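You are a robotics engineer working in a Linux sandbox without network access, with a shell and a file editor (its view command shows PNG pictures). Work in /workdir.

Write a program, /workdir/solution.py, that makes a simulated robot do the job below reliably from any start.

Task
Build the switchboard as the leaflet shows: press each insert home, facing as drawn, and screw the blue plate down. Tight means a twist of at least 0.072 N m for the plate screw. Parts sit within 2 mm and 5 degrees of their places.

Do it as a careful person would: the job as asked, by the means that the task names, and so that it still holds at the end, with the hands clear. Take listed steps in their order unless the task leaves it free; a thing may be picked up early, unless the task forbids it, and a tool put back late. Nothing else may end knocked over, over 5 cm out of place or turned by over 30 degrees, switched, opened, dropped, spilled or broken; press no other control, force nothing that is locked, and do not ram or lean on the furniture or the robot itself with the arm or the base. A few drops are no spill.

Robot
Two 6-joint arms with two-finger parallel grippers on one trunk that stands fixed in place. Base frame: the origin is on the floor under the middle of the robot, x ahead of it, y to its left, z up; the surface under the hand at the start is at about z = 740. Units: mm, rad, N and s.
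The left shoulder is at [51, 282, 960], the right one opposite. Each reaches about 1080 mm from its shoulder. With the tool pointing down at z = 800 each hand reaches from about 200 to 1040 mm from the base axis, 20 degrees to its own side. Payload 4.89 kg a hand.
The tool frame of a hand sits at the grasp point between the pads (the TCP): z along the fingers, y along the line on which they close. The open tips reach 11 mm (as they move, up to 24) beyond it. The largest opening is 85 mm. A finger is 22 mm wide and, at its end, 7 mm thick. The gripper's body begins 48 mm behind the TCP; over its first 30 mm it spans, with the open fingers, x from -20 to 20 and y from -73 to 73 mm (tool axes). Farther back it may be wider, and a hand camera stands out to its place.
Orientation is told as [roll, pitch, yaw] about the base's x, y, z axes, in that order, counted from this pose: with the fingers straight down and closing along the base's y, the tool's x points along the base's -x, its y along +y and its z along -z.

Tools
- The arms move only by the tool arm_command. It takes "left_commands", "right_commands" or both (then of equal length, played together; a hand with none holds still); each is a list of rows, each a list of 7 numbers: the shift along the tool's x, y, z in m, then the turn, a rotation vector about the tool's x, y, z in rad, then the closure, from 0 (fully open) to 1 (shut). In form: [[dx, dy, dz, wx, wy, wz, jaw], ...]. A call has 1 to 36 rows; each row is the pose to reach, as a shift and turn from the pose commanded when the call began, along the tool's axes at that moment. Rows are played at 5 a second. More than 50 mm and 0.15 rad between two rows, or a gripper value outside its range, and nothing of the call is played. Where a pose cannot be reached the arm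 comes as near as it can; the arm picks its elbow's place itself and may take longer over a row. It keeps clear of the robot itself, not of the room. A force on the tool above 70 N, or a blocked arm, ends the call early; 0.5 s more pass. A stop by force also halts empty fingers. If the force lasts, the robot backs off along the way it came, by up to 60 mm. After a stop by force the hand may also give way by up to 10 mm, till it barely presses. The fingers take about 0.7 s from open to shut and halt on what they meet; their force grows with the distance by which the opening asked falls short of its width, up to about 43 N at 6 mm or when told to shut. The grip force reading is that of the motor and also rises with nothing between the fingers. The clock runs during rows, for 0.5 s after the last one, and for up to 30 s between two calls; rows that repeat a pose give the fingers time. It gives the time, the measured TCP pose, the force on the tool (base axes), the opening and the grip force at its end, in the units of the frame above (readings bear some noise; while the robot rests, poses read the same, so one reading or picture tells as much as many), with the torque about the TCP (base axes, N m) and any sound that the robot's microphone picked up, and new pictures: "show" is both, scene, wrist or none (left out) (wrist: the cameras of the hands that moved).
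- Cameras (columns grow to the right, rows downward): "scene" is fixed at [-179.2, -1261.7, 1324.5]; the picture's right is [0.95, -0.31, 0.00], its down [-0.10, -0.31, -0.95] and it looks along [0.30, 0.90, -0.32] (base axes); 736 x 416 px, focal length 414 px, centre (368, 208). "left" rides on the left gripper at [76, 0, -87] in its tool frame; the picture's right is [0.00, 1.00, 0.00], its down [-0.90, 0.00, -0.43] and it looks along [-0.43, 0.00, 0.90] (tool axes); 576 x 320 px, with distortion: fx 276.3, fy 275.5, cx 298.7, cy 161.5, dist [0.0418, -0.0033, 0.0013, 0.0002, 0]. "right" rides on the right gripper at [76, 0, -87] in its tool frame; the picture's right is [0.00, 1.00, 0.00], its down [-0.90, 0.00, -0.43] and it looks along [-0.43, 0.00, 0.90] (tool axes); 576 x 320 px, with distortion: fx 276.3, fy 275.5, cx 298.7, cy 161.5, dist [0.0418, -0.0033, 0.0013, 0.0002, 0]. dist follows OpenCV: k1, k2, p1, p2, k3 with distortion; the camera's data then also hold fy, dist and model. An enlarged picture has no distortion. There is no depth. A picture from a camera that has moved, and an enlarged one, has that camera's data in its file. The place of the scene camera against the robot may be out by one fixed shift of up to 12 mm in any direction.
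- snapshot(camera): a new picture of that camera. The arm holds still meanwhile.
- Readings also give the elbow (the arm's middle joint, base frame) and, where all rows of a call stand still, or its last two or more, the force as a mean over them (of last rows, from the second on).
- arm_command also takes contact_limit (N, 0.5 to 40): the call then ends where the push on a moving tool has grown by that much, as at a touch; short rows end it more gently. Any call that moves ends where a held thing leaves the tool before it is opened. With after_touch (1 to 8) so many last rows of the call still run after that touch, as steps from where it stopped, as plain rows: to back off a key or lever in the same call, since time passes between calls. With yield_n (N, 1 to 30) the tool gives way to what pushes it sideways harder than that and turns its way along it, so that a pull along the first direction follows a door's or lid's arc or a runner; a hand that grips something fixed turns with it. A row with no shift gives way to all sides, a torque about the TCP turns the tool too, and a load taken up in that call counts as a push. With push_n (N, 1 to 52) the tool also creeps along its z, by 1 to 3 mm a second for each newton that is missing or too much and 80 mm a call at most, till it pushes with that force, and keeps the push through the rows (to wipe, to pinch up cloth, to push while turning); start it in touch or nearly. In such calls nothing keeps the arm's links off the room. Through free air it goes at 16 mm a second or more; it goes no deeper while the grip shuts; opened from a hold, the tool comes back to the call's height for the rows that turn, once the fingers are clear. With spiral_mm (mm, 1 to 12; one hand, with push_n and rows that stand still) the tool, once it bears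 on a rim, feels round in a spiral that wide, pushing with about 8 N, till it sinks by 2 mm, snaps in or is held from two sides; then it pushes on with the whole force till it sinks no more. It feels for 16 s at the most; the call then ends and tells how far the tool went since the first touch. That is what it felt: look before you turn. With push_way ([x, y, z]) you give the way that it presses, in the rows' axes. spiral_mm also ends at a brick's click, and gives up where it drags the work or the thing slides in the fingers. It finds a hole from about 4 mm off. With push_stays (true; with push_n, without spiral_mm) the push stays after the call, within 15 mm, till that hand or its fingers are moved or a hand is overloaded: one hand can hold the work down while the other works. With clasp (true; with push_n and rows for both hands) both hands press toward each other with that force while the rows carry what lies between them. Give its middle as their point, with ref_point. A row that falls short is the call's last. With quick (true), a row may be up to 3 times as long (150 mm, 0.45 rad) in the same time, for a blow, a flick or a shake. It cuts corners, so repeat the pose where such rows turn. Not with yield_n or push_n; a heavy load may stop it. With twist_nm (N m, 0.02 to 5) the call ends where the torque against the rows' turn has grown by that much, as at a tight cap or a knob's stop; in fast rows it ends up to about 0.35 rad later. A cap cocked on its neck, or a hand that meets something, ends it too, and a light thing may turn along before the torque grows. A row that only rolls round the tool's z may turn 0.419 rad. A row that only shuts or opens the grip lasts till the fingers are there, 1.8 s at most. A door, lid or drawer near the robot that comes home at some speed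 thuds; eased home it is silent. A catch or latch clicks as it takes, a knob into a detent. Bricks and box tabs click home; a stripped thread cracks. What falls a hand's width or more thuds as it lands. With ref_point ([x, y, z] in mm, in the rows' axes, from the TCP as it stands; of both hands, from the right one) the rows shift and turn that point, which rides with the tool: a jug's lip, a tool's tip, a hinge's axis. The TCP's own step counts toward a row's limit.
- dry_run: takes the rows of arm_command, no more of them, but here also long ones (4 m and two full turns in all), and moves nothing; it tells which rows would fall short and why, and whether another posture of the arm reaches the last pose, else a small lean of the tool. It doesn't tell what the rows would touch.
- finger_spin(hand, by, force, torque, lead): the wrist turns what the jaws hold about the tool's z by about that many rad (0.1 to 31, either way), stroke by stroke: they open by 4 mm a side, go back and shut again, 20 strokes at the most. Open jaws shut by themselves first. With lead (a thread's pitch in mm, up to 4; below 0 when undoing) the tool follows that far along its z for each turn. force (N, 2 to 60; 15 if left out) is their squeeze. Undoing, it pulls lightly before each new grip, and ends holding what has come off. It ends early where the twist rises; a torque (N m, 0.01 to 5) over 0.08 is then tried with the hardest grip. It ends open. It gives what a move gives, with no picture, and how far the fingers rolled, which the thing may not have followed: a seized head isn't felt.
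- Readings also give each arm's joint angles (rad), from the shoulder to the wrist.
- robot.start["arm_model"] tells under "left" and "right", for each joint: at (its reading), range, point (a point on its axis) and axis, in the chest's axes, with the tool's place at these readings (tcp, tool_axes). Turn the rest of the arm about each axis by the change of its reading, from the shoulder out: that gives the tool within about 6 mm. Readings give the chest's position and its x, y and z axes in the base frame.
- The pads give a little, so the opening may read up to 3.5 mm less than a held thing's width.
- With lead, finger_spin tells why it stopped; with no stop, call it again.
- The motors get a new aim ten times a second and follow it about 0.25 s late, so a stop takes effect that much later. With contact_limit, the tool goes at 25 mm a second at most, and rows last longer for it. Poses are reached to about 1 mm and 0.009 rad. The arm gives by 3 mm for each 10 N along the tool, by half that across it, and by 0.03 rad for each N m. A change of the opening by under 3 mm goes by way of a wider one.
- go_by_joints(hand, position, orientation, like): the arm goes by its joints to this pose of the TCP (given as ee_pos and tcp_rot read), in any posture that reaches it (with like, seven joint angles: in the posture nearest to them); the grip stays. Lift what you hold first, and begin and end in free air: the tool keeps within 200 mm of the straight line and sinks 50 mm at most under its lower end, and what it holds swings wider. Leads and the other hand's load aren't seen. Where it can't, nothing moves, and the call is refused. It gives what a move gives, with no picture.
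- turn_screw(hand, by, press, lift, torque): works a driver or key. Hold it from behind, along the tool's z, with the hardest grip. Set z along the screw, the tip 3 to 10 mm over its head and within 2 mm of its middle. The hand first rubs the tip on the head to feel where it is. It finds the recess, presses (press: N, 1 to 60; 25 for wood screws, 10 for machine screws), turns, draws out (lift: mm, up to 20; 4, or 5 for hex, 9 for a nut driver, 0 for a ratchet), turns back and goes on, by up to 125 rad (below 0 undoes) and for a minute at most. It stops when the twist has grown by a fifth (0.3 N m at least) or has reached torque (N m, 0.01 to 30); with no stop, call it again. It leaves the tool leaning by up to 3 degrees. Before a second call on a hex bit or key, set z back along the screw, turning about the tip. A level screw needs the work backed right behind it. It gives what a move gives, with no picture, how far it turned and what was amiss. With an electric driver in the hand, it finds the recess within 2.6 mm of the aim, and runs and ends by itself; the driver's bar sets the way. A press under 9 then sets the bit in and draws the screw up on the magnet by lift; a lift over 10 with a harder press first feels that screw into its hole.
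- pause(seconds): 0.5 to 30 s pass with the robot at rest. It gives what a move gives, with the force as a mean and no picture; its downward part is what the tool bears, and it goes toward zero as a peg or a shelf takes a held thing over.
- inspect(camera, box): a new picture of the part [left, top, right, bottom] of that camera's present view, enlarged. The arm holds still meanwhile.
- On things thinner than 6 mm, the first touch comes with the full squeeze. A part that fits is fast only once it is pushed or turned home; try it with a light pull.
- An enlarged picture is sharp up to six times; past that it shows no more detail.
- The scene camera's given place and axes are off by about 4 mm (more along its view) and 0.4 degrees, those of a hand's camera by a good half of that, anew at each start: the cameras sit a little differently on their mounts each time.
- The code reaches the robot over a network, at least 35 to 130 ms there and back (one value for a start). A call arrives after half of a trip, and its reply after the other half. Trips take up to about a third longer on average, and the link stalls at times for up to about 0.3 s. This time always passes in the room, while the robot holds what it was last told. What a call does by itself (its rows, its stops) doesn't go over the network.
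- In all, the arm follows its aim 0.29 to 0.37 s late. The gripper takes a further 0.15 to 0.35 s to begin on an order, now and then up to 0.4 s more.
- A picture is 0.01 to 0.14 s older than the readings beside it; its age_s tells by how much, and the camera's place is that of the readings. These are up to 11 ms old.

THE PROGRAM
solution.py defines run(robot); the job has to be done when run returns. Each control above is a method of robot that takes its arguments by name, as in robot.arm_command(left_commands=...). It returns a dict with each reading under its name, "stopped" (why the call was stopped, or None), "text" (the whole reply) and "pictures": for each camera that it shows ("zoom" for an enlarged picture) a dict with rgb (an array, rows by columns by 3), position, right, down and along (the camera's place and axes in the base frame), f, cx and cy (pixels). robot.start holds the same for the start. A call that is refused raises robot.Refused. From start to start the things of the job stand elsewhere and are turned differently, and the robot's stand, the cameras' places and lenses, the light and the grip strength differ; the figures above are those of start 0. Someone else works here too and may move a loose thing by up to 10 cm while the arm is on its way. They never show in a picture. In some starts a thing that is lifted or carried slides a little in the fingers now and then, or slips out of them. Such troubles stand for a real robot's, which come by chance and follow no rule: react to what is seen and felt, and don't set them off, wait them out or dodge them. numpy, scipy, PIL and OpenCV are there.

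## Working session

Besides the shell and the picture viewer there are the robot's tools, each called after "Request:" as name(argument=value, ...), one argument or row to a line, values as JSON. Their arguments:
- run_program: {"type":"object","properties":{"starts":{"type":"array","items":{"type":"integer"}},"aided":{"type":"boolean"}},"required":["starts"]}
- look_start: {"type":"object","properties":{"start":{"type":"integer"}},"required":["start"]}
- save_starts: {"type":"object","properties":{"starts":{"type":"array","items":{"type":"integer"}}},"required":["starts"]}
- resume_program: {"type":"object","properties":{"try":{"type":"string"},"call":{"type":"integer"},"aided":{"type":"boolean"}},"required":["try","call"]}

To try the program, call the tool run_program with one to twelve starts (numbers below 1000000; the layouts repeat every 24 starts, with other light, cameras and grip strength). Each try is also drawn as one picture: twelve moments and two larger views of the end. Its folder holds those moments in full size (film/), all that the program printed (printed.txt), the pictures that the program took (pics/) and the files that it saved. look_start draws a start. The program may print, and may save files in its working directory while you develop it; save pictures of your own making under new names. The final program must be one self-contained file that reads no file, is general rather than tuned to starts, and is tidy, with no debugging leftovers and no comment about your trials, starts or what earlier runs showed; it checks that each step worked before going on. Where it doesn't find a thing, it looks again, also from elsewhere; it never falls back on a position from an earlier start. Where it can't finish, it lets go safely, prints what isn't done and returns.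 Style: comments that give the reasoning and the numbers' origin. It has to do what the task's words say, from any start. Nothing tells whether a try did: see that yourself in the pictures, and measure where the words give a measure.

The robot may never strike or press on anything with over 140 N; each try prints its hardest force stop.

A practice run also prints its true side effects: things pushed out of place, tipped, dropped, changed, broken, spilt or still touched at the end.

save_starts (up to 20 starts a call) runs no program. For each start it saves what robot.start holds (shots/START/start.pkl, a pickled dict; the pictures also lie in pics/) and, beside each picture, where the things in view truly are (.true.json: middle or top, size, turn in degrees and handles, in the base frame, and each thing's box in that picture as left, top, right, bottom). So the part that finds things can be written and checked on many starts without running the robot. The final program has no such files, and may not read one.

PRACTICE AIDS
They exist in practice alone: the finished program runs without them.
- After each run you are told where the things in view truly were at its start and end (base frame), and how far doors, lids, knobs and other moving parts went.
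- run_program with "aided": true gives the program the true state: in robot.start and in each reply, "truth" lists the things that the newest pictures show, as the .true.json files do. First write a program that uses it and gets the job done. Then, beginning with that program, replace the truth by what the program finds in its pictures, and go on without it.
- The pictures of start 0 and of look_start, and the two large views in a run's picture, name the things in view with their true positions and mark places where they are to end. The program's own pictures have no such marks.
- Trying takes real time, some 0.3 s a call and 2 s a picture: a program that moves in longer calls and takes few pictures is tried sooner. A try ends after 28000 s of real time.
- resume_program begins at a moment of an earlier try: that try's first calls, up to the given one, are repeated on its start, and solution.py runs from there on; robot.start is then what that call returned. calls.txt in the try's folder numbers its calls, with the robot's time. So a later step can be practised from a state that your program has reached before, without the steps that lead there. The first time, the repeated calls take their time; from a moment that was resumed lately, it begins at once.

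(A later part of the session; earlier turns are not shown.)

```bash
cd /workdir; cat src/45_plan.py src/37_bench.py; cat dev/xf.py dev/fast.py dev/wrap.py; sed -n '/# ---- tightening/,/# ---- the whole/p' /tmp/src_before_driver/50_job.py
```

```text
# ------------------------------------------------------------------------------------- grasps

Grasp = collections.namedtuple("Grasp", "tool width toll")     # tool: in the thing's own frame
Plan = collections.namedtuple("Plan", "cost arm grasp seat thing pose skew spot",
                              defaults=[None] * 7)

PAD = 11.0                                      # half a finger's width
PLAY = 8.0                                      # the fingers come in this much wider than a thing
# Width between the pads and height of the finger tips on a thing that is put in place.  The
# tips then stay 2.5 mm over the base's rim, the fuse base and the plate; on a screw they reach
# 2.5 mm under its head, from where it cannot be squeezed out.
GRIPS = collections.defaultdict(lambda: (WIDE, RIM - FLOOR + 2.5), {
    BRIDGE: (31.8, CAP - FUSE_FLOOR + 3.5), PLATE: (RIB, SHEET + 2.5), SCREW: (9.0, SHANK - 2.5)})


def grasp_at(frame, lean, side, width, depth=0.0, aside=0.0, toll=0.0):
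    """A grasp that closes along the frame's y and leans about it, the tips depth past its origin."""
    return Grasp(frame @ turn(y=lean) @ shift(x=aside) @ turn(z=side) @ DOWN
                 @ shift(z=depth - tip_depth(width)), width, toll)


@functools.lru_cache(None)
def final_grasps(shape):
    """Grasps that fit in the board.  Leaning gives 4 mm more reach for each degree."""
    if shape is DRIVER:
        # From behind it cannot be taken off the bench, nor would an upright hand reach the far
        # holes.  Held aslant at its collar, it has its tip in the camera's view; the pads'
        # corners stay 3 mm over the bench.
        return [grasp_at(shift(z=112), 0.72, math.pi, 26.0, 3.0)]
    width, low = GRIPS[shape]
    grasps = []
    for lean, side in itertools.product(np.arange(-3, 4) / 10, (0, math.pi)):
        # A screw's flat head is taken near the lower corner of a leaning pad.
        aside = np.clip(-40 * lean, -8, 8) if shape is SCREW else 0.0
        frame = shift(x=aside, z=low + PAD * abs(math.sin(lean)))
        grasps.append(grasp_at(frame, lean, side, width))
    return grasps


@functools.lru_cache(None)
def other_grasps(shape):
    """Grasps from any side, to fetch a thing nearer or to stand it up."""
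    if shape is PLATE:
        return []
    if shape is DRIVER:                         # from above, at its centre of gravity
        return [grasp_at(shift(z=150), lean, side, 33.0, 7.0)
                for lean in (1.2, 1.5, 1.8) for side in (0, math.pi)]
    if shape is SCREW:                          # a lying head, by the pad's corner at the bench
        return [grasp_at(shift(z=SHANK + 1.75), lean, side, 9.0, 2.5, math.copysign(9.5, lean))
                for lean in (-0.6, -0.45, 0.45, 0.6) for side in (0, math.pi)]
    grasps = []
    for across, lean in itertools.product((np.eye(4), turn(z=math.pi / 2), turn(x=math.pi / 2)),
                                          np.arange(36) * math.pi / 18):
        length, width, height = shape.size @ abs(across[:3, :3])
        skin = 0.5 / max(abs(math.sin(lean)) / length, abs(math.cos(lean)) / height)
        grasps += [grasp_at(shift(z=shape.size[2] / 2) @ across, lean, side, width, depth,
                            toll=0.03 * (5 - depth))
                   for side in (0, math.pi) for depth in (5, 0, 7 - skin)]
    return grasps


def guises(shape, pose):
    """The poses that cannot be told from this one."""
    if shape is DRIVER:                         # its grasps come from its x, so that is to be up
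        return [pose @ turn(z=math.atan2(pose[2, 1], pose[2, 0]))]
    count = 24 if shape is SCREW else shape.facings
    return [pose @ turn(z=2 * math.pi * k / count) for k in range(count)]


def askew(shape, pose, angle):
    """The pose turned about the upright through the thing's middle."""
    return nudged(pose, np.array([0, 0, 0, 0, 0, angle]), np.eye(3), middle(shape, pose))


def facings(shape, seat, grasp):
    """The ways in which a thing that is held so may sit in its seat."""
    if shape is not SCREW:
        return guises(shape, seat)
    # The nearest insert's corner is 13.7 and 9.7 mm from a hole.  Upright fingers clear it when
    # they close across that line; leaning ones when they point outward.
    outward = math.atan2(math.copysign(9.7, seat[1, 3]), math.copysign(13.7, seat[0, 3]))
    seats = []
    for pose in guises(shape, shift(*seat[:3, 3]) @ turn(z=outward)):
        tool = pose @ grasp.tool
        lean = lean_of(tool)
        if (lean @ heading(outward) > 0 if norm(lean) > 0.01
                else abs(tool[:2, 1] @ heading(outward)) < 0.3):
            seats.append(pose)
    return seats


class Planner(Workplace):
    """Chooses arm and grasp.  Costs are such that setting a thing down on the way counts 2."""

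    RELAY = 2.0
    SKEW = 12.0                                 # for each rad that the fingers come in askew
    UPRIGHTING = 7.0                            # a relay with the hand leaning far, both ways

    def hazards(self, thing=None):
        """Layers of heights, with the cost of each mm that the hand would sink into them."""
        layers = [(0.1, self.bench.clutter)]    # only guessed
        if thing:
            heights = self.bench.heights(self.scene(thing))
            layers += [(3.0, heights), (0.03, self.bench.grown(heights, 4))]
        return layers

    def strain(self, arm, tool, grasp, hazards):
        """The cost of having the hand at a pose."""
        lean = norm(lean_of(tool))
        if lean > 1.0 or abs(tool[2, 1]) > 0.6 or not arm.reaches(tool):
            return math.inf
        spare, _, roll, _ = arm.posture(shift(z=50) @ tool)
        points = arm.body(tool, grasp.width + PLAY)
        return (2 * lean + 3 * abs(tool[2, 1]) + 0.1 * abs(roll) + 0.2 * max(0, 4 - spare)
                + sum(rate * max(0, self.sunk(points, layer)) for rate, layer in hazards))

    def endings(self, shape, seats):
        """For each arm and final grasp, the cheapest seat."""
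        hazards, plans = self.hazards(), []
        for arm, grasp in itertools.product(self.arms, final_grasps(shape)):
            options = [Plan(self.strain(arm, self.base @ pose @ grasp.tool, grasp, hazards),
                            arm, grasp, pose)
                       for seat in seats for pose in facings(shape, seat, grasp)]
            plans.append(min(options, key=lambda plan: plan.cost))
        plans.sort(key=lambda plan: plan.cost + 0.15 * (plan.arm is not self.busy))
        if plans[0].cost == math.inf:
            raise Trouble("no arm reaches its place")
        return plans

    def spots_for(self, thing, finisher):
        """Free places for a thing with their costs: near, roomy and in the finisher's reach."""
        spots, room = self.bench.free_spots(self.scene(thing), norm(thing.shape.size[:2]) / 2 + 10)

        def distance(point):
            return np.linalg.norm((spots - point)[:, :2], axis=1)

        costs = (0.001 * (distance(thing.pose[:3, 3]) + distance(self.base[:3, 3]))
                 + 0.02 * np.maximum(distance(finisher.foot) - 870, 0)
                 + 0.02 * np.maximum(norm(thing.shape.size[:2]) / 2 + 45 - room, 0))
        return [(costs[k], spots[k]) for k in np.argsort(costs)]

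    def resting_place(self, arm, shape, grasp, spots, hazards):
        """The cheapest pose in which the hand can leave a thing on the bench, and its cost."""
        ways = [(self.UPRIGHTING * round(1 - way[2, 2]), way @ turn(z=half))
                for way in resting(shape) for half in (0, math.pi)[:1 + (abs(way[2, 2]) < 0.5)]]
        spots = [(cost, spot) for cost, spot in spots if norm((spot - arm.foot)[:2]) < 940][:8]
        best = math.inf, None
        for toll, way in ways:
            tool = way @ grasp.tool
            for (cost, spot), yaw in itertools.product(spots, np.arange(12) * math.pi / 6):
                if cost + toll + 2 * norm(lean_of(tool)) < best[0] and tool[2, 2] < -0.5:
                    place = shift(*spot) @ turn(z=yaw)
                    total = cost + toll + self.strain(arm, place @ tool, grasp, hazards)
                    best = min(best, (total, place @ way), key=lambda pair: pair[0])
        return best

    def plan(self, shape, endings, whim):
        """The cheapest next move for a thing of that shape: to a seat, or to a better place.

        whim varies the costs, so that a move that has failed is not simply repeated.  At the
        edge of their reach the fingers come in askew, and turn the thing as they close.
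        """
        best = Plan(math.inf)
        things = {thing: self.hazards(thing) for thing in self.loose if thing.shape is shape}

        def picks(thing, arm, grasp, skew):
            toll = (grasp.toll + 0.3 * (arm is not self.busy) + self.SKEW * skew
                    + whim * self.chance.random())
            return min((Plan(toll + self.strain(arm, askew(shape, pose, angle) @ grasp.tool, grasp,
                                                things[thing]),
                             arm, grasp, None, thing, pose, angle)
                        for pose in guises(shape, thing.pose) for angle in {skew, -skew}),
                       key=lambda plan: plan.cost)

        skews = 0.0, 0.15, 0.3, 0.45
        for skew, thing, ending in itertools.product(skews, things, endings):
            if self.SKEW * skew + ending.cost < best.cost:
                plan = picks(thing, ending.arm, ending.grasp, skew)
                if plan.cost + ending.cost < best.cost:
                    best = plan._replace(cost=plan.cost + ending.cost, seat=ending.seat)
        rest = self.RELAY + endings[0].cost
        for skew, thing in itertools.product(skews, things):
            if self.SKEW * skew + rest >= best.cost:
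                break
            spots = self.spots_for(thing, endings[0].arm)
            for plan in sorted((picks(thing, arm, grasp, skew) for arm in self.arms
                                for grasp in final_grasps(shape) + other_grasps(shape)),
                               key=lambda plan: plan.cost):
                if plan.cost + rest < best.cost:
                    cost, spot = self.resting_place(plan.arm, shape, plan.grasp, spots,
                                                    things[thing])
                    if plan.cost + rest + cost < best.cost:
                        best = plan._replace(cost=plan.cost + rest + cost, spot=spot)
        if not best.arm:
            raise Trouble("no arm can get at it")
        return best


# ---------------------------------------------------------------------------- the bench's map

def disc(radius):
    return cv2.getStructuringElement(cv2.MORPH_ELLIPSE, (2 * round(radius) + 1,) * 2)


class Bench:
    """A map of the bench: where it is bare, and how high what else stands there may be."""

    CELL, LOW, HIGH = 2.0, np.array([100.0, -1000.0]), np.array([1500.0, 1000.0])
    SMALL, TALL = 28.0, 275.0                   # heights taken for small things, and for a leaflet

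    def __init__(self):
        self.grid = grid_of(self.LOW, self.HIGH, self.CELL, TABLE)
        self.bare = np.zeros(self.grid.shape[:2], np.uint8)
        self.open = self.bare == 0              # where there is mostly bare bench near by
        self.clutter = np.full(self.bare.shape, TABLE, np.float32)

    def cells(self, points):
        return np.rint((points[..., :2] - self.LOW) / self.CELL).astype(np.int32)

    def under(self, layer, points):
        cells = self.cells(points).clip(0, np.array(layer.shape[::-1]) - 1)
        return layer[cells[..., 1], cells[..., 0]]

    def grown(self, layer, by):
        """The layer spread by that many mm; below 0 it shrinks."""
        return (cv2.dilate if by > 0 else cv2.erode)(layer, disc(abs(by) / self.CELL))

    def heights(self, scene):
        """The height of the known things in each cell."""
        pieces = [carry(pose, list(itertools.product(*box.T)))
                  for shape, pose in scene for box in shape.boxes()]
        layer = np.full(self.bare.shape, TABLE, np.float32)
        for piece in sorted(pieces, key=lambda piece: piece[:, 2].max()):
            cv2.fillConvexPoly(layer, cv2.convexHull(self.cells(piece)), piece[:, 2].max())
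        return layer

    def learn(self, evidence, scene):
        """Takes as bare what most views show so; the known things are kept apart."""
        plain, seen = np.zeros((2, *self.bare.shape))
        for item in evidence:
            odd, free = item.read(cv2.dilate(item.odd, disc(1)), self.grid)
            plain += free & (odd < 0.4)
            seen += free
        known = self.grown((self.heights(scene) > TABLE).astype(np.uint8), 12)
        taken, mixed = (plain <= seen / 2) * (1 - known), (plain < seen) * (1 - known)
        # White paper looks like the bench, but its print shifts from view to view.  So what is
        # odd in any view is joined over gaps of 50 mm; if 110 mm across, it is a large thing.
        joined = self.grown(self.grown(taken | mixed, 25), -25) * (1 - known)
        large = self.grown(self.grown(joined, -55), 80) * joined
        self.bare = 1 - (taken | large)
        self.open = (cv2.blur(np.float32(taken), (20, 20)) < 0.3) & (self.grown(large, -40) == 0)
        # A mat or the floor is odd in all views.  Other large things at the back are taken for
        # leaflets, which have a blank rim 25 mm wide and lean back at 70 degrees.
        flat = self.grown(self.grown((plain == 0) * (seen > 0) * (1 - known), -40), 70)
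        upright = self.grown(self.grown(joined * (1 - flat), -50), 75) * joined * (1 - flat)
        upright = self.grown(self.grown(upright, 60), -35)
        columns = np.nonzero(known)[1]
        upright[:, :round(columns.mean())] = 0
        upright[:, columns.max() + round(150 / self.CELL):] = 1         # there may be a wall
        upright *= np.cumsum(known[:, ::-1], 1)[:, ::-1] == 0           # none before a part
        rise = 2.75 * self.CELL * np.cumsum(np.maximum.accumulate(upright, 1), 1)
        self.clutter = TABLE + np.clip(rise, self.SMALL * (1 - self.bare), self.TALL)

    def free_spots(self, scene, room):
        """Places with at least that much bare bench all round, 40 mm apart, and their room."""
        free = self.bare * (np.maximum(self.heights(scene), self.clutter) <= TABLE)
        space = cv2.distanceTransform(free, cv2.DIST_L2, 5)[::20, ::20] * self.CELL
        return self.grid[::20, ::20][space > room], space[space > room]

# ---- dev: strokes with the side-held driver
def _build(self):
    self.park(self.arms[1]); fast_survey(self, 4)
    arm = self.arms[0]; robot = arm.robot
    listed = [t['centre'] for t in robot.start['truth'] if t['name'] == 'plate screw']
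    self.install(PLATE, [shift(z=RIM)])
    keep = [t for t in self.loose if t.shape is SCREW and any(norm(t.pose[:2, 3] - c[:2]) < 10 for c in listed)]
    if keep: self.loose = keep + [t for t in self.loose if t.shape is not SCREW]
    free = sorted([shift(x, y, SEATED) for x, y in HOLES], key=lambda s: norm(((self.base @ s)[:3, 3] - arm.foot)[:2]))
    self.install(SCREW, [free[2]])
    seat = self.fitted[1][1]; hx, hy = seat[:2, 3]; hole = np.array([hx, hy, RIM + SHEET])
    def truth():
        T = robot.snapshot(camera=arm.side)['truth']; p = (self.base @ seat)[:2, 3]
        return [(t['yaw'], t['centre'][2]) for t in T if t['name'] == 'plate screw' and norm(np.array(t['centre'][:2]) - p) < 12]
    def twist():
        tip = arm.load.pose[:3, 3]; return arm.reply['right_ft_torque'][2] + np.cross((arm.pose[:3, 3] - tip) / 1000, arm.force)[2]
    def tip(): return carry(inverse(self.base), arm.load.pose[:3, 3]) - [hx, hy, RIM + SHEET]
    def st(): return 'tip%s F%s tw%.3f %s %s' % (tip(), arm.force, twist(), arm.stopped[30:50], [l for l in arm.text.split('\n') if l.startswith(('heard', 'the '))] or '')
    def work(arm, _):
        home = arm.load.pose
        arm.rise(130); self.find_tip(arm, hole); stops = 0
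        def one(*a):
            h, stop = self.stroke(arm, hole, *a)
            self.fitted[1] = SCREW, shift(hx, hy, SEATED + np.clip(h - 0.5, 0, STARTED))
            say('K', a, '%.1f' % h, st(), 'swing %.2f' % wrap(yaw_of(arm.load.pose) - arm.bearing(arm.load.pose[:3, 3]) - math.pi), truth(), P6(arm.held)[:3], PY(self.base))
            return stop
        for k in range(34):
            stops = (stops + 1) * one()
            if stops == 3: break
        for tw, pr in (0.2, 8), (0.2, 8), (0.3, 8), (0.3, 15), (0.45, 20), (0.6, 30): one(tw, pr)
        arm.rise(150)
        pose = next(p for p in (askew(DRIVER, home, a) for a in (0, .1, -.1, .2, -.2, .3, -.3)) if arm.reaches(p @ inverse(arm.held)))
        self.travel(arm, shift(z=130) @ pose @ inverse(arm.held)); self.check_hold = self.check_driver; self.set_down(arm, shift(z=-12) @ pose)
    self.TRIES = 2
    self.use(DRIVER, lambda: [Plan(0.0, arm, final_grasps(DRIVER)[0], np.eye(4))], work)
Job.build=_build

# ---- dev: short survey (right arm; plate and screws only)
def fast_survey(self, n=4):
    arm = self.arms[0]; self.find_board(arm); self.calibrate(arm); views = []
    for x, y in (-110, -20), (170, -20), (170, -270), (-110, -270), (-110, 230), (150, 230):
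        views += self.overview(arm, *self.base[:2, 3] + (x, y), 400)
    low, high = self.base[:2, 3] - (300, 480), self.base[:2, 3] + (300, 400)
    pose, _ = scan([Evidence(v, self.scene()) for v in views], PLATE, shift(z=TABLE), low, self.base[:2, 3] + (200, -100), 1)[0]
    self.loose.append(Thing(PLATE, recognise(views, PLATE, pose, self.scene(), 4)[0])); self.learn(views)
    G = []
    for pose, l in scan([Evidence(v, self.scene()) for v in views], DRIVER, shift(z=TABLE) @ resting(DRIVER)[0], low - (0, 140), self.base[:2, 3] + (200, -250), 3):
        pose, g = recognise(views, DRIVER, pose, self.scene(), 4); G.append((g + l, Thing(DRIVER, pose)))
    t = max(G, key=lambda g: g[0])[1]; self.measure(t); self.loose.append(t); self.learn(views)
    allowed = self.bench.open & (self.bench.grown(self.bench.heights(self.scene()), 10) <= TABLE)
    G = []
    for pose, l in scan([Evidence(v, self.scene()) for v in views], SCREW, shift(z=TABLE), low, high, 10, lambda s: self.bench.under(allowed, s)):
        pose, g = recognise(views, SCREW, pose, self.scene(), 4); G.append((g + l, Thing(SCREW, pose)))
    for _, t in sorted(G, key=lambda g: -g[0]):
        if n and norm((t.pose[:3, 3] - arm.foot)[:2]) < 900 and self.measure(t) > 0.55: self.loose.append(t); n -= 1
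    self.learn(views)
    self.arms[1].span = 1.0; self.park = lambda arm: Job.park(self, arm) if arm is self.arms[0] else None


# ---- dev wrapper
import pickle, time, sys, contextlib, traceback
np.set_printoptions(suppress=True, precision=1, linewidth=250)
def P6(T): return np.r_[T[:3, 3], np.degrees(rotation_of(T))].round(1)
def PY(T): return '(%.1f %.1f %.1f y%.1f t%.1f)'%(*T[:3,3],math.degrees(yaw_of(T)),math.degrees(tilt_of(T)))
def PT(T): return '[%.1f %.1f %.1f y%.0f l%.2f]'%(*T[:3,3],math.degrees(yaw_of(T@DOWN)),norm(lean_of(T)))
ST=dict(depth=0,t=0,views=0,quiet=0,job=None,calls=0)
def show(x):
    if isinstance(x,Shape): return x.name
    if isinstance(x,Thing): return x.shape.name+PY(x.pose)
    if isinstance(x,Arm): return x.side
    if isinstance(x,Plan): return 'Plan(%.2f %s %s w%.0f %s %s)'%(x.cost,x.arm.side,show(x.thing),x.grasp.width,PT(x.pose@x.grasp.tool) if x.thing else '', 'seat'+PY(x.seat) if x.seat is not None else 'spot'+PY(x.spot))
    if isinstance(x,View): return 'v%d'%getattr(x,'n',-1)
    if isinstance(x,np.ndarray) and x.shape==(4,4): return PY(x)
    if isinstance(x,(float,np.floating)): return '%.2f'%x
    if isinstance(x,(list,tuple)): return '['+' '.join(show(i) for i in x[:6])+']' if not(x and isinstance(x[0],tuple) and isinstance(x[0][0],Shape)) else '..'
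    if callable(x): return ''
    return str(x)
def say(*a): print('%5.0f'%ST['t'],' '*ST['depth']+' '.join(map(str,a)),flush=True)
def trace(owner,name,head=True,after=None):
    f=getattr(owner,name)
    def g(self,*a,**k):
        if head: say('>',name,*map(show,a))
        ST['depth']+=1
        try: r=f(self,*a,**k)
        except Trouble as e:
            ST['depth']-=1; say('!',name,e); raise
        ST['depth']-=1
        if r is not None or not head or after: say('<',name,*([] if head else map(show,a)),'->',show(r),after(self,*a) if after else '')
        return r
    setattr(owner,name,g)
def armstate(a,*x): return 'tq%.2f '%a.reply[a.side+'_ft_torque'][2]+'%s F%s w%.1f %s %s'%(PT(a.pose),a.force,a.opening,[l for l in a.text.split('\n') if l.startswith(('heard','the '))] or '',a.stopped[:70])
for n in 'find_board','seek','survey','pick','set_down','recover','press_in','lay_plate','start_screw','install','tighten','faults','use','find_tip','check_driver','put_back':
    if hasattr(Job,n): trace(Job,n)
trace(Job,'calibrate',after=lambda s,a:(P6(a.fix),a.bias,PY(s.base)))
for n in 'measure','plan','guesses','comes_up':
    if hasattr(Job,n): trace(Job,n,False)
trace(Job,'track_board',False,lambda s,*a:PY(s.base))
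trace(Job,'check_hold',False,lambda s,a:P6(a.held@DOWN))
for n in ('push','grip','roll'): trace(Arm,n,False,armstate)
trace(Arm,'servo',False,lambda a,g,*x:(a.pose-g)[:3,3])
_read=Arm.read
def read(self,reply): ST['t']=reply['t']; ST['calls']+=1; self.reply=reply; _read(self,reply)
Arm.read=read
_look=Arm.look
def look(self,*a,**k):
    v=_look(self,*a,**k); v.n=ST['views']; ST['views']+=1; j=ST['job']
    with open('views.pkl','ab') as f: pickle.dump(dict(n=v.n,jpg=cv2.imencode('.png',v.rgb.astype(np.uint8))[1],f=v.f,centre=v.centre,stated=v.stated,camera=v.camera,tool=v.tool,opening=self.opening,side=self.side,load=self.load and (self.load.shape.name,self.held),scene=[(s.name,p) for s,p in j.scene()],lost=[(t.shape.name,t.pose) for t in j.loose if not t.known]),f)
    return v
Arm.look=look
_fit=fit
def fit(views,shape,pose,*a,**k):
    r=_fit(views,shape,pose,*a,**k)
    if not ST['quiet']: say('  fit',show(views),shape.name,PY(r[0]),'d',(middle(shape,r[0])-middle(shape,pose)),'%.1f'%math.degrees(gap(r[0],pose)[1]),'g%.2f'%r[1])
    return r
_rec=recognise
def recognise(views,shape,pose,*a,**k):
    ST['quiet']+=1; r=_rec(views,shape,pose,*a,**k); ST['quiet']-=1
    if r[1]>0.3 or len(views)<5: say('  rec',show(views),shape.name,PY(r[0]),'d',(middle(shape,r[0])-middle(shape,pose)),'%.1f'%math.degrees(gap(r[0],pose)[1]),'g%.2f'%r[1])
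    return r
_init=Job.__init__
def init(self,robot): ST['job']=self; _init(self,robot)
Job.__init__=init
_learn=Job.learn
def learn(self,views):
    _learn(self,views); b=self.bench; np.savez_compressed('bench.npz',bare=b.bare,open=b.open,clutter=b.clutter)
Job.learn=learn
_run=run
def run(robot):
    t0=time.time(); real=sys.stdout; notes=[]
    class Tee:
        def __init__(s,f): s.f=f
        def write(s,x):
            s.f.write(x)
            if x[:1].isalpha() and x[:5]!='STATE': notes.append(x[:80])
        def flush(s): s.f.flush()
    with open('out.txt','w') as f, contextlib.redirect_stdout(Tee(f)):
        try: _run(robot)
        except Exception: traceback.print_exc(file=f); notes.append(traceback.format_exc()[-300:])
    print('%.0fs real, %d calls, %d views'%(time.time()-t0,ST['calls'],ST['views']),*notes[:7],sep='\n')
    # ---- tightening

    def draw_board_near(self, arm):
        """With the hand on the plate's rib, slides the board over bare bench till upright
        fingers reach all four holes.  Of straight ways up to 200 mm it takes the best."""
        lengths = np.arange(0, 201, 10.0)[:, None]
        ways = lengths[..., None] * [[*heading(k * math.pi / 12), 0] for k in range(24)]
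        loose = self.bench.grown(self.bench.heights(self.scene()[len(self.board()):]), 8)
        taken = (self.bench.clutter > TABLE) + 5 * (loose > TABLE)
        sole = grid_of(-BASE.size / 2 - 3, BASE.size / 2 + 3, 4, 0).reshape(-1, 3)
        for _ in range(3):
            holes = carry(self.base, np.c_[HOLES, np.zeros(4)]) + ways[:, :, None]
            far = np.min([np.linalg.norm((holes - each.foot)[..., :2], axis=3)
                          for each in self.arms], 0)
            hits = self.bench.under(taken, carry(self.base, sole) + ways[:, :, None]).sum(2)
            costs = (np.maximum(far - (UPRIGHT_REACH - 20), 0).sum(2) + 0.05 * lengths
                     + 2 * np.maximum.accumulate(hits))
            way = ways.reshape(-1, 3)[costs.argmin()]
            if far[0].max() < UPRIGHT_REACH or not way.any():
                return
            self.base = shift(*way) @ self.base
            arm.move(shift(*way) @ arm.pose, stride=5.0, rest=2, contact_limit=25.0)

    def over_head(self, seat):
        """Brings shut, upright fingers over a screw.  Gives the arm and the point to start from,
        which has their tips 3 mm over a head that is only started."""
        for _ in range(3):
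            point = (self.base @ seat)[:3, 3]
            arm = min(self.arms, key=lambda arm: max(norm((point - arm.foot)[:2]), 860)
                      - 5 * (arm is self.busy))
            arm.asked, rise = 0.0, SHANK + HEAD + STARTED + 3 + tip_depth(0)
            self.travel(arm, tool_pose(point + (rise + 30) * UP, arm.bearing(point)))
            if self.sight_board(arm):
                point = carry(self.base @ seat, rise * UP)
                arm.creep(tool_pose(point, arm.bearing(point)))
                return arm, point
        raise Trouble("the board does not show under the hand")

    def wind_back(self, arm, point):
        """Lifts the fingers to that point and rolls them to where a stroke starts."""
        if arm.force[2] > LIGHT / 2:
            arm.ease(3)
        pose = tool_pose(point, arm.angles(arm.pose)[0])
        angle = arm.posture(pose)[2] - STROKE / 2
        arm.roll(pose, 1, angle, 0.4)
        return pose @ turn(z=angle)

    def wring(self, arm, point):
        """A stroke with the heavy push.  Tells whether the screw bore TWIST from the start."""
        arm.servo(self.wind_back(arm, point), 0.4, 0.1)
        arm.push(HEAVY, 16)
        start = arm.pose
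        arm.roll(start, 0, STROKE - 1, 0.1, push_n=HEAVY, twist_nm=TWIST)
        if not arm.stopped:
            return False
        if "torque" not in arm.stopped:
            raise Trouble(f"the turning was stopped ({arm.stopped})")
        gone = gap(start, arm.pose)[1]
        arm.roll(arm.pose, 8, 1.0, 0.07, push_n=HEAVY)          # on, till the tips slip
        return gone < 0.35

    def tighten(self, index):
        """Runs a started screw down and tightens it, with the shut finger tips pressed on its
        head: a pinch finds too little hold on a head that is down, and too little room.

        The turning drags the board along a little, so it is looked at between the strokes.
        """
        seat = shift(*self.fitted[index][1][:2, 3], SEATED)
        strokes = math.ceil((STARTED + 0.5) / PITCH * 2 * math.pi / STROKE)
        for _ in range(16):
            try:
                arm, point = self.over_head(seat)
                tight = not strokes and self.wring(arm, point)
                for _ in range(min(strokes, 5)):
                    self.wind_back(arm, point)
                    arm.roll(arm.pose, 6, STROKE, 0.4, push_n=LIGHT)
                    strokes -= 1
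                height = arm.pose[2, 3] - point[2] + STARTED + 3
                arm.ease(5)
                arm.rise(20)
                if tight and height > 1.5:
                    raise Trouble(f"it binds {height:.1f} mm over the plate")
            except Trouble as trouble:
                print(f"Tightening a screw: {trouble}; trying again.")
                self.recover()
                continue
            if tight:
                self.fitted[index] = SCREW, seat
                self.tight += 1
                return
        raise Trouble("a screw did not come tight")

    # ---- the whole
```

```bash
cd /workdir; head -20 /tmp/src_before_driver/50_job.py; ls runs; for d in runs/02[1-7]*; do echo == $d; tail -n 12 $d/out.txt | cut -c1-220; done 2>/dev/null | head -150
```

```text
# ------------------------------------------------------------------------------------ the job

SEATED = RIM + SHEET - SHANK                    # the height of a screw's tip when it is down
STARTED = 4.8                                   # it stands this much higher as its thread takes
PITCH = 0.8                                     # of an M5 thread
STROKE = 3.0                                    # a call turns by less than half a turn
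TWIST = 0.09                                    # N m: the 0.072 asked, and the reading's noise
# Pressed on a head, the pads pass on 0.002 N m for each newton before they slip.  So the
# heaviest push that the robot has gives 0.11 N m: enough, and too little to harm the thread.
LIGHT, HEAVY = 10.0, 52.0
UPRIGHT_REACH = 905.0                           # from an arm's foot, with 15 mm to spare


class Job(Planner):
    """The steps of the leaflet."""

    TRIES = 12                                  # for each part; a relay uses one up, too

002_start1
004_start1
005_start1
006_start1
007_start1
008_start1
009_start4
010_start1
011_start1
012_start1
013_start25
013_start49
013_start73
014_start49
015_start49
016_start49
017_start49
018_start25
019_start0
019_start14
019_start19
019_start20
019_start21
019_start6
020_start0
020_start1
020_start4
021_start1
021_start2
021_start3
021_start5
022_start1
022_start13
022_start5
022_start8
023_start4
023_start5
023_start8
024_start4
024_start5
024_start8
025_start13
025_start5
025_start7
025_start8
026_start13
026_start5
026_start8
027_start13
027_start5
027_start8
028_start5
028_start8
029_start13
029_start5
029_start8
== runs/021_start1
    if r is not None or not head or after: say('<',name,*([] if head else map(show,a)),'->',show(r),after(self,*a) if after else '')
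                                           ~~~^^^^^^^^^^^^^^^^^^^^^^^^^^^^^^^^^^^^^^^^^^^^^^^^^^^^^^^^^^^^^^^^^^^^^^^^^^^^^^^^^^^^^^
  File "solution.py", line 1991, in show
    if isinstance(x,np.ndarray) and x.shape==(4,4): return PY(x)
                                                           ~~^^^
  File "solution.py", line 1982, in PY
    def PY(T): return '(%.1f %.1f %.1f y%.1f t%.1f)'%(*T[:3,3],math.degrees(yaw_of(T)),math.degrees(tilt_of(T)))
                                                                                                    ~~~~~~~^^^
  File "solution.py", line 765, in tilt_of
    return math.acos(min(1.0, pose[2, 2]))
           ~~~~~~~~~^^^^^^^^^^^^^^^^^^^^^^
ValueError: math domain error
== runs/021_start2
    if r is not None or not head or after: say('<',name,*([] if head else map(show,a)),'->',show(r),after(self,*a) if after else '')
                                           ~~~^^^^^^^^^^^^^^^^^^^^^^^^^^^^^^^^^^^^^^^^^^^^^^^^^^^^^^^^^^^^^^^^^^^^^^^^^^^^^^^^^^^^^^
  File "solution.py", line 1991, in show
    if isinstance(x,np.ndarray) and x.shape==(4,4): return PY(x)
                                                           ~~^^^
  File "solution.py", line 1982, in PY
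    def PY(T): return '(%.1f %.1f %.1f y%.1f t%.1f)'%(*T[:3,3],math.degrees(yaw_of(T)),math.degrees(tilt_of(T)))
                                                                                                    ~~~~~~~^^^
  File "solution.py", line 765, in tilt_of
    return math.acos(min(1.0, pose[2, 2]))
           ~~~~~~~~~^^^^^^^^^^^^^^^^^^^^^^
ValueError: math domain error
== runs/021_start3
    if r is not None or not head or after: say('<',name,*([] if head else map(show,a)),'->',show(r),after(self,*a) if after else '')
                                           ~~~^^^^^^^^^^^^^^^^^^^^^^^^^^^^^^^^^^^^^^^^^^^^^^^^^^^^^^^^^^^^^^^^^^^^^^^^^^^^^^^^^^^^^^
  File "solution.py", line 1991, in show
    if isinstance(x,np.ndarray) and x.shape==(4,4): return PY(x)
                                                           ~~^^^
  File "solution.py", line 1982, in PY
    def PY(T): return '(%.1f %.1f %.1f y%.1f t%.1f)'%(*T[:3,3],math.degrees(yaw_of(T)),math.degrees(tilt_of(T)))
                                                                                                    ~~~~~~~^^^
  File "solution.py", line 765, in tilt_of
    return math.acos(min(1.0, pose[2, 2]))
           ~~~~~~~~~^^^^^^^^^^^^^^^^^^^^^^
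ValueError: math domain error
== runs/021_start5
 1604  < strokes right  1 0.10 -> None 
 1609  < strokes right  1 0.10 -> None 
 1615  < strokes right  1 0.10 -> None 
 1621  < strokes right  1 0.10 -> None 
 1626   < grip 13 -> None [760.7 70.5 801.0 y-56 l0.00] F[ 0.6  0.1 -0.1] w13.4  
 1628  < strokes right  1 0.10 -> 0.46 
 1633  < strokes right  1 0.10 -> None 
 1639  < strokes right  1 0.10 -> None 
 1645  < strokes right  1 0.10 -> None 
 1648 ! tighten a screw did not come tight
Stopped: a screw did not come tight.  Not put in: main switch, pilot lamp, regulator, cream switch, cream switch, socket, socket, fuse bridge, charging outlet, socket, fuse base, cream switch.  Screws tight: 0 of 4.
 1648 > recover
== runs/022_start1
 1452 HEAD 2.0 0.5658593273878534 []
 1463 < servo (662.7 -19.9 803.4 y54.1 t180.0) 0.30 0.05 -> None [-0.5 -0.2  0. ]
 1466 < push 4 10 -> None [662.3 -20.0 800.7 y54 l0.00] F[-0.9 -0.5  5.1] w12.9  
 1468 < push 4 10 -> None [662.3 -20.0 800.7 y54 l0.00] F[-1.3  0.   3.7] w12.9  
 1472 < grip 13 -> None [663.5 -19.1 800.9 y88 l0.00] F[ 0.2 -0.7 -0.1] w12.3  
 1484 < servo (662.7 -19.9 806.4 y82.8 t180.0) 0.30 0.05 -> None [ 0.8  0.8 -0.3]
 1498 < servo (662.7 -19.9 806.4 y82.8 t180.0) 0.30 0.05 -> None [ 0.4 -0.  -0.2]
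 1511 < servo (662.7 -19.9 806.4 y82.8 t180.0) 0.30 0.05 -> None [-0.5 -0.3  0.1]
 1520 < servo (662.7 -19.9 806.4 y82.8 t180.0) 0.30 0.05 -> None [0.1 0.2 0.2]
 1534 < servo (662.7 -19.9 806.4 y82.8 t180.0) 0.30 0.05 -> None [-0.6  0.1  0.6]
Stopped: the right arm stopped short ().  Not put in: pilot lamp, socket, socket, regulator, main switch, cream switch, cream switch, fuse bridge, socket, cream switch, charging outlet, fuse base, screw, screw, screw.  S
 1546 > recover
== runs/022_start13
 1471 < servo (783.5 -121.6 806.3 y81.7 t180.0) 0.30 0.05 -> None [-0.4  0.3  0.4]
 1480 < servo (783.5 -121.6 806.3 y81.7 t180.0) 0.30 0.05 -> None [-0.  -0.   0.3]
 1495 < servo (783.5 -121.6 806.3 y81.7 t180.0) 0.30 0.05 -> None [-0.2 -0.   0.2]
 1506 TOP 0 0.06:0.01(4) 0.08:0.01(7) 0.10:0.03(5) 0.12:0.11(5) 0.15:0.53(7) []
 1516 < servo (783.5 -121.6 806.3 y81.7 t180.0) 0.30 0.05 -> None [0.8 0.5 0.1]
 1530 < servo (783.5 -121.6 806.3 y81.7 t180.0) 0.30 0.05 -> None [ 0.6 -0.6 -1.1]
 1544 < servo (783.5 -121.6 806.3 y81.7 t180.0) 0.30 0.05 -> None [ 0.4 -0.3  0.6]
 1559 < servo (783.5 -121.6 806.3 y81.7 t180.0) 0.30 0.05 -> None [ 0.4 -0.  -0. ]
 1578 < servo (783.5 -121.6 806.3 y81.7 t180.0) 0.30 0.05 -> None [ 0.3 -0.3  0.1]
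 1588 TOP 4 0.06:0.01(6) 0.08:0.01(2) 0.10:0.03(3) 0.12:0.46(4) 0.15:0.58(6) []
 1594 DRIVER []
 1594 > recover
== runs/022_start5
 1286 < track_board [v56] -> True (809.2 -54.8 739.4 y-98.4 t0.0)
 1291 HEAD 2.8 0.4928748655660918 [([727.0, -155.0, 771.0], -70.0)]
 1296 < servo (727.9 -156.9 802.7 y46.3 t180.0) 0.30 0.05 -> None [-0.2  0.  -0.1]
 1299 < push 4 10 -> None [727.6 -156.8 800.7 y46 l0.00] F[-1.4 -0.3  4.1] w13.3  
 1302 < push 4 10 -> None [727.6 -156.8 800.7 y46 l0.00] F[-0.3  0.   3.5] w13.3  
 1306 < grip 13 -> None [728.3 -157.4 800.8 y81 l0.00] F[ 1.  -0.1  0.3] w13.3  
 1313 < servo (727.9 -156.9 806.4 y74.9 t180.0) 0.30 0.05 -> None [ 0.2 -0.2  0. ]
 1327 < servo (727.9 -156.9 806.4 y74.9 t180.0) 0.30 0.05 -> None [ 0.2 -0.2 -0.7]
 1339 < servo (727.9 -156.9 806.4 y74.9 t180.0) 0.30 0.05 -> None [0.2 0.2 0.1]
 1353 < servo (727.9 -156.9 806.4 y74.9 t180.0) 0.30 0.05 -> None [-0.5  0.1  1.1]
Stopped: the right arm stopped short ().  Not put in: main switch, pilot lamp, regulator, cream switch, cream switch, socket, socket, cream switch, fuse bridge, socket, charging outlet, fuse base, screw, screw, screw.  S
 1364 > recover
== runs/022_start8
 1471 HEAD 0.5 0.8595224591404642 [([751.0, -75.0, 771.0], 46.0)]
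 1483 < servo (750.6 -74.7 803.1 y53.8 t180.0) 0.30 0.05 -> None [ 0.5 -0.2 -0.5]
 1485 < push 4 10 -> None [751.4 -74.9 800.4 y54 l0.01] F[-0.5 -1.7  4.5] w12.8  
 1488 < push 4 10 -> None [751.5 -74.9 800.4 y54 l0.01] F[-1.7  0.   4.3] w12.8  
 1493 < grip 13 -> None [750.7 -74.5 800.5 y88 l0.00] F[-0.2 -1.4 -1.3] w12.9  
 1504 < servo (750.6 -74.7 806.1 y82.4 t180.0) 0.30 0.05 -> None [ 0.1 -0.2  0.5]
 1519 < servo (750.6 -74.7 806.1 y82.4 t180.0) 0.30 0.05 -> None [-0.2 -0.6 -0.5]
 1534 < servo (750.6 -74.7 806.1 y82.4 t180.0) 0.30 0.05 -> None [-0.3  0.5 -0.4]
 1549 < servo (750.6 -74.7 806.1 y82.4 t180.0) 0.30 0.05 -> None [ 0.3 -0.   0.1]
 1566 < servo (750.6 -74.7 806.1 y82.4 t180.0) 0.30 0.05 -> None [-0.2  0.3  0.2]
Stopped: the right arm stopped short ().  Not put in: pilot lamp, main switch, cream switch, cream switch, fuse bridge, cream switch, socket, socket, regulator, charging outlet, socket, fuse base, screw, screw, screw.  S
 1578 > recover
== runs/023_start4
  703 CURVE 52 6 [0.03, 0.13, 0.15, 0.04, 0.09, 0.04, 0.05, 0.07, 0.14] still -0.01 [-9.3 -9.4 51.1] [-2.5 -3.1 50.6] w 8.3 [([660.0, 20.0, 771.0], 47.0)]
  714 < servo (656.9 17.4 807.3 y84.9 t180.0) 0.30 0.10 -> None [ 0.5 -0.7 -0.5]
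  736 CURVE 52 7.5 [0.0, 0.08, 0.05, 0.07, 0.09, 0.1, 0.14, 0.07, 0.14] still 0.04 [-2.8 -7.9 52. ] [-4.1  0.1 53.8] w 11.4 [([661.0, 21.0, 771.0], 43.0)]
  739    fit [v50] board (587.3 -88.8 739.7 y-93.9 t0.0) d [0.8 0.1 0.1] 0.8 g0.74
  739 < track_board [v50] -> True (587.3 -88.8 739.7 y-93.9 t0.0)
  744 HEAD lean 0.0 -0.3 0.89 (587.3 -88.8 739.7 y-93.9 t0.0) [([661.0, 21.0, 771.0], 43.0)]
  753 < servo (661.2 20.4 807.1 y56.3 t180.0) 0.30 0.10 -> None [ 0.3 -0.3  0.4]
  764 < servo (661.2 20.4 807.1 y56.3 t180.0) 0.30 0.10 -> None [0.1 0.  0.2]
  778 < servo (661.2 20.4 807.1 y56.3 t180.0) 0.30 0.10 -> None [-0.   0.3  0.2]
  792 < servo (661.2 20.4 807.1 y56.3 t180.0) 0.30 0.10 -> None [-0.  -0.3 -0.3]
Stopped: the right arm stopped short (stopped in row 4 (right hand): the held thing left the tool; the commanded pose is now the measured one).  Not put in: nothing.  Screws tight: 0 of 4.
  804 > recover
== runs/023_start5
 1316 < servo (860.1 -168.1 811.5 y66.1 t155.4) 0.30 0.10 -> None [0.3 0.1 0.4]
 1338 CURVE 45 4 [0.05, 0.08, 0.15, 0.16, 0.14, 0.1, 0.06, 0.12, 0.09] still 0.03 [-9.1 -0.2 44.6] [-8.1  2.6 46.4] w 8.8 [([863.0, -170.0, 771.0], -61.0)]
 1350 < servo (860.1 -168.1 811.5 y66.1 t155.4) 0.30 0.10 -> None [ 0.4  0.1 -0.4]
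 1372 CURVE 45 0 [0.01, 0.01, 0.04, 0.02, 0.06, 0.12, 0.08, 0.13, 0.0] still 0.01 [-10.4   0.5  45.4] [-2.1  1.6 44.4] w 0.0 [([864.0, -171.0, 771.0], -62.0)]
 1376    fit [v74] board (814.1 -49.2 739.6 y-97.4 t0.0) d [-0.7 -0.1 -0. ] 0.6 g0.60
 1376 < track_board [v74] -> True (814.1 -49.2 739.6 y-97.4 t0.0)
 1383 HEAD lean 0.43 0.5 0.81 (814.1 -49.2 739.6 y-97.4 t0.0) []
 1392 < servo (864.5 -170.6 811.9 y66.1 t155.4) 0.30 0.10 -> None [0.6 0.4 0.2]
 1414 CURVE 45 6 [0.02, 0.14, 0.1, 0.09, 0.09, 0.1, 0.14, 0.21, 0.14] still 0.13 [-8.9 -0.1 44.2] [ 6.3  1.5 43.5] w 6.0 [([861.0, -171.0, 771.0], -65.0)]
 1424 < servo (864.5 -170.6 811.9 y66.1 t155.4) 0.30 0.10 -> None [-0.2 -0.   0.4]
Stopped: the right arm stopped short (stopped in row 3 (right hand): the held thing left the tool; the commanded pose is now the measured one).  Not put in: nothing.  Screws tight: 0 of 4.
 1446 > recover
== runs/023_start8
 1464 < track_board [v74] -> False (686.9 -187.0 739.6 y-90.5 t0.0)
 1471 HEAD lean 0.43 0.5 0.0 (686.9 -187.0 739.6 y-90.5 t0.0) []
 1474 < servo (751.8 -301.6 810.8 y29.8 t155.4) 0.30 0.10 -> None [ 0.1 -0.3  0.3]
 1488 < servo (751.8 -301.6 810.8 y29.8 t155.4) 0.30 0.10 -> None [ 0.7 -1.1 -0. ]
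 1502 < servo (751.8 -301.6 810.8 y29.8 t155.4) 0.30 0.10 -> None [ 0.7  0.1 -0.2]
 1515 < servo (751.8 -301.6 810.8 y29.8 t155.4) 0.30 0.10 -> None [-0.1 -0.2  0.4]
 1526 < servo (751.8 -301.6 810.8 y29.8 t155.4) 0.30 0.10 -> None [-0.   0.1  0.2]
 1537 TRIAL 0.08:0.01 0.10:0.01 0.12:0.01 0.15:0.01 0.20:1.00
 1540    fit [v77] board (687.7 -190.0 739.6 y-87.7 t0.0) d [0. 0. 0.] 0.0 g0.00
 1540 < track_board [v77] -> False (686.9 -187.0 739.6 y-90.5 t0.0)
 1547 HEAD lean 0.43 0.5 0.0 (686.9 -187.0 739.6 y-90.5 t0.0) []
 1548 > recover
== runs/024_start4
   74 DRY 0.8 0 True [670.8  -0.9   0.8] [ 241.8 -428.6  881. ] ["right hand would fall short: row 1 (row 1: the arm would meet the robot's body; short by 22.0 mm and 0.227 rad; no clear posture reaches the last pose fro
   74 DRY 0.8 3.141592653589793 True [670.8  -0.9  -2.3] [ 241.8 -428.6  881. ] ["right hand would fall short: row 1 (row 1: the arm would meet the robot's body; short by 11.0 mm and 0.122 rad; no clear posture reaches t
   74 DRY 1.0 0 True [662.1  -1.    0.9] [ 223.6 -428.6  836.9] ["right hand would fall short: row 1 (row 1: the arm would meet the robot's body; short by 44.0 mm and 0.454 rad; no clear posture reaches the last pose fro
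   74 DRY 1.0 3.141592653589793 True [662.1  -1.   -2.3] [ 223.6 -428.6  836.9] ["right hand would fall short: row 1 (row 1: the arm would meet the robot's body; short by 27.0 mm and 0.297 rad; no clear posture reaches t
   74 DRY 1.1 0 True [648.2  -1.1   0.9] [ 217.3 -429.2  812.8] ["right hand would fall short: row 1 (row 1: the arm would meet the robot's body; short by 50.0 mm and 0.524 rad; another posture of the arm reaches the las
   74 DRY 1.1 3.141592653589793 True [648.2  -1.1  -2.3] [ 217.3 -429.2  812.8] ["right hand would fall short: row 1 (row 1: the arm would meet the robot's body; short by 33.0 mm and 0.384 rad; another posture of the arm
```

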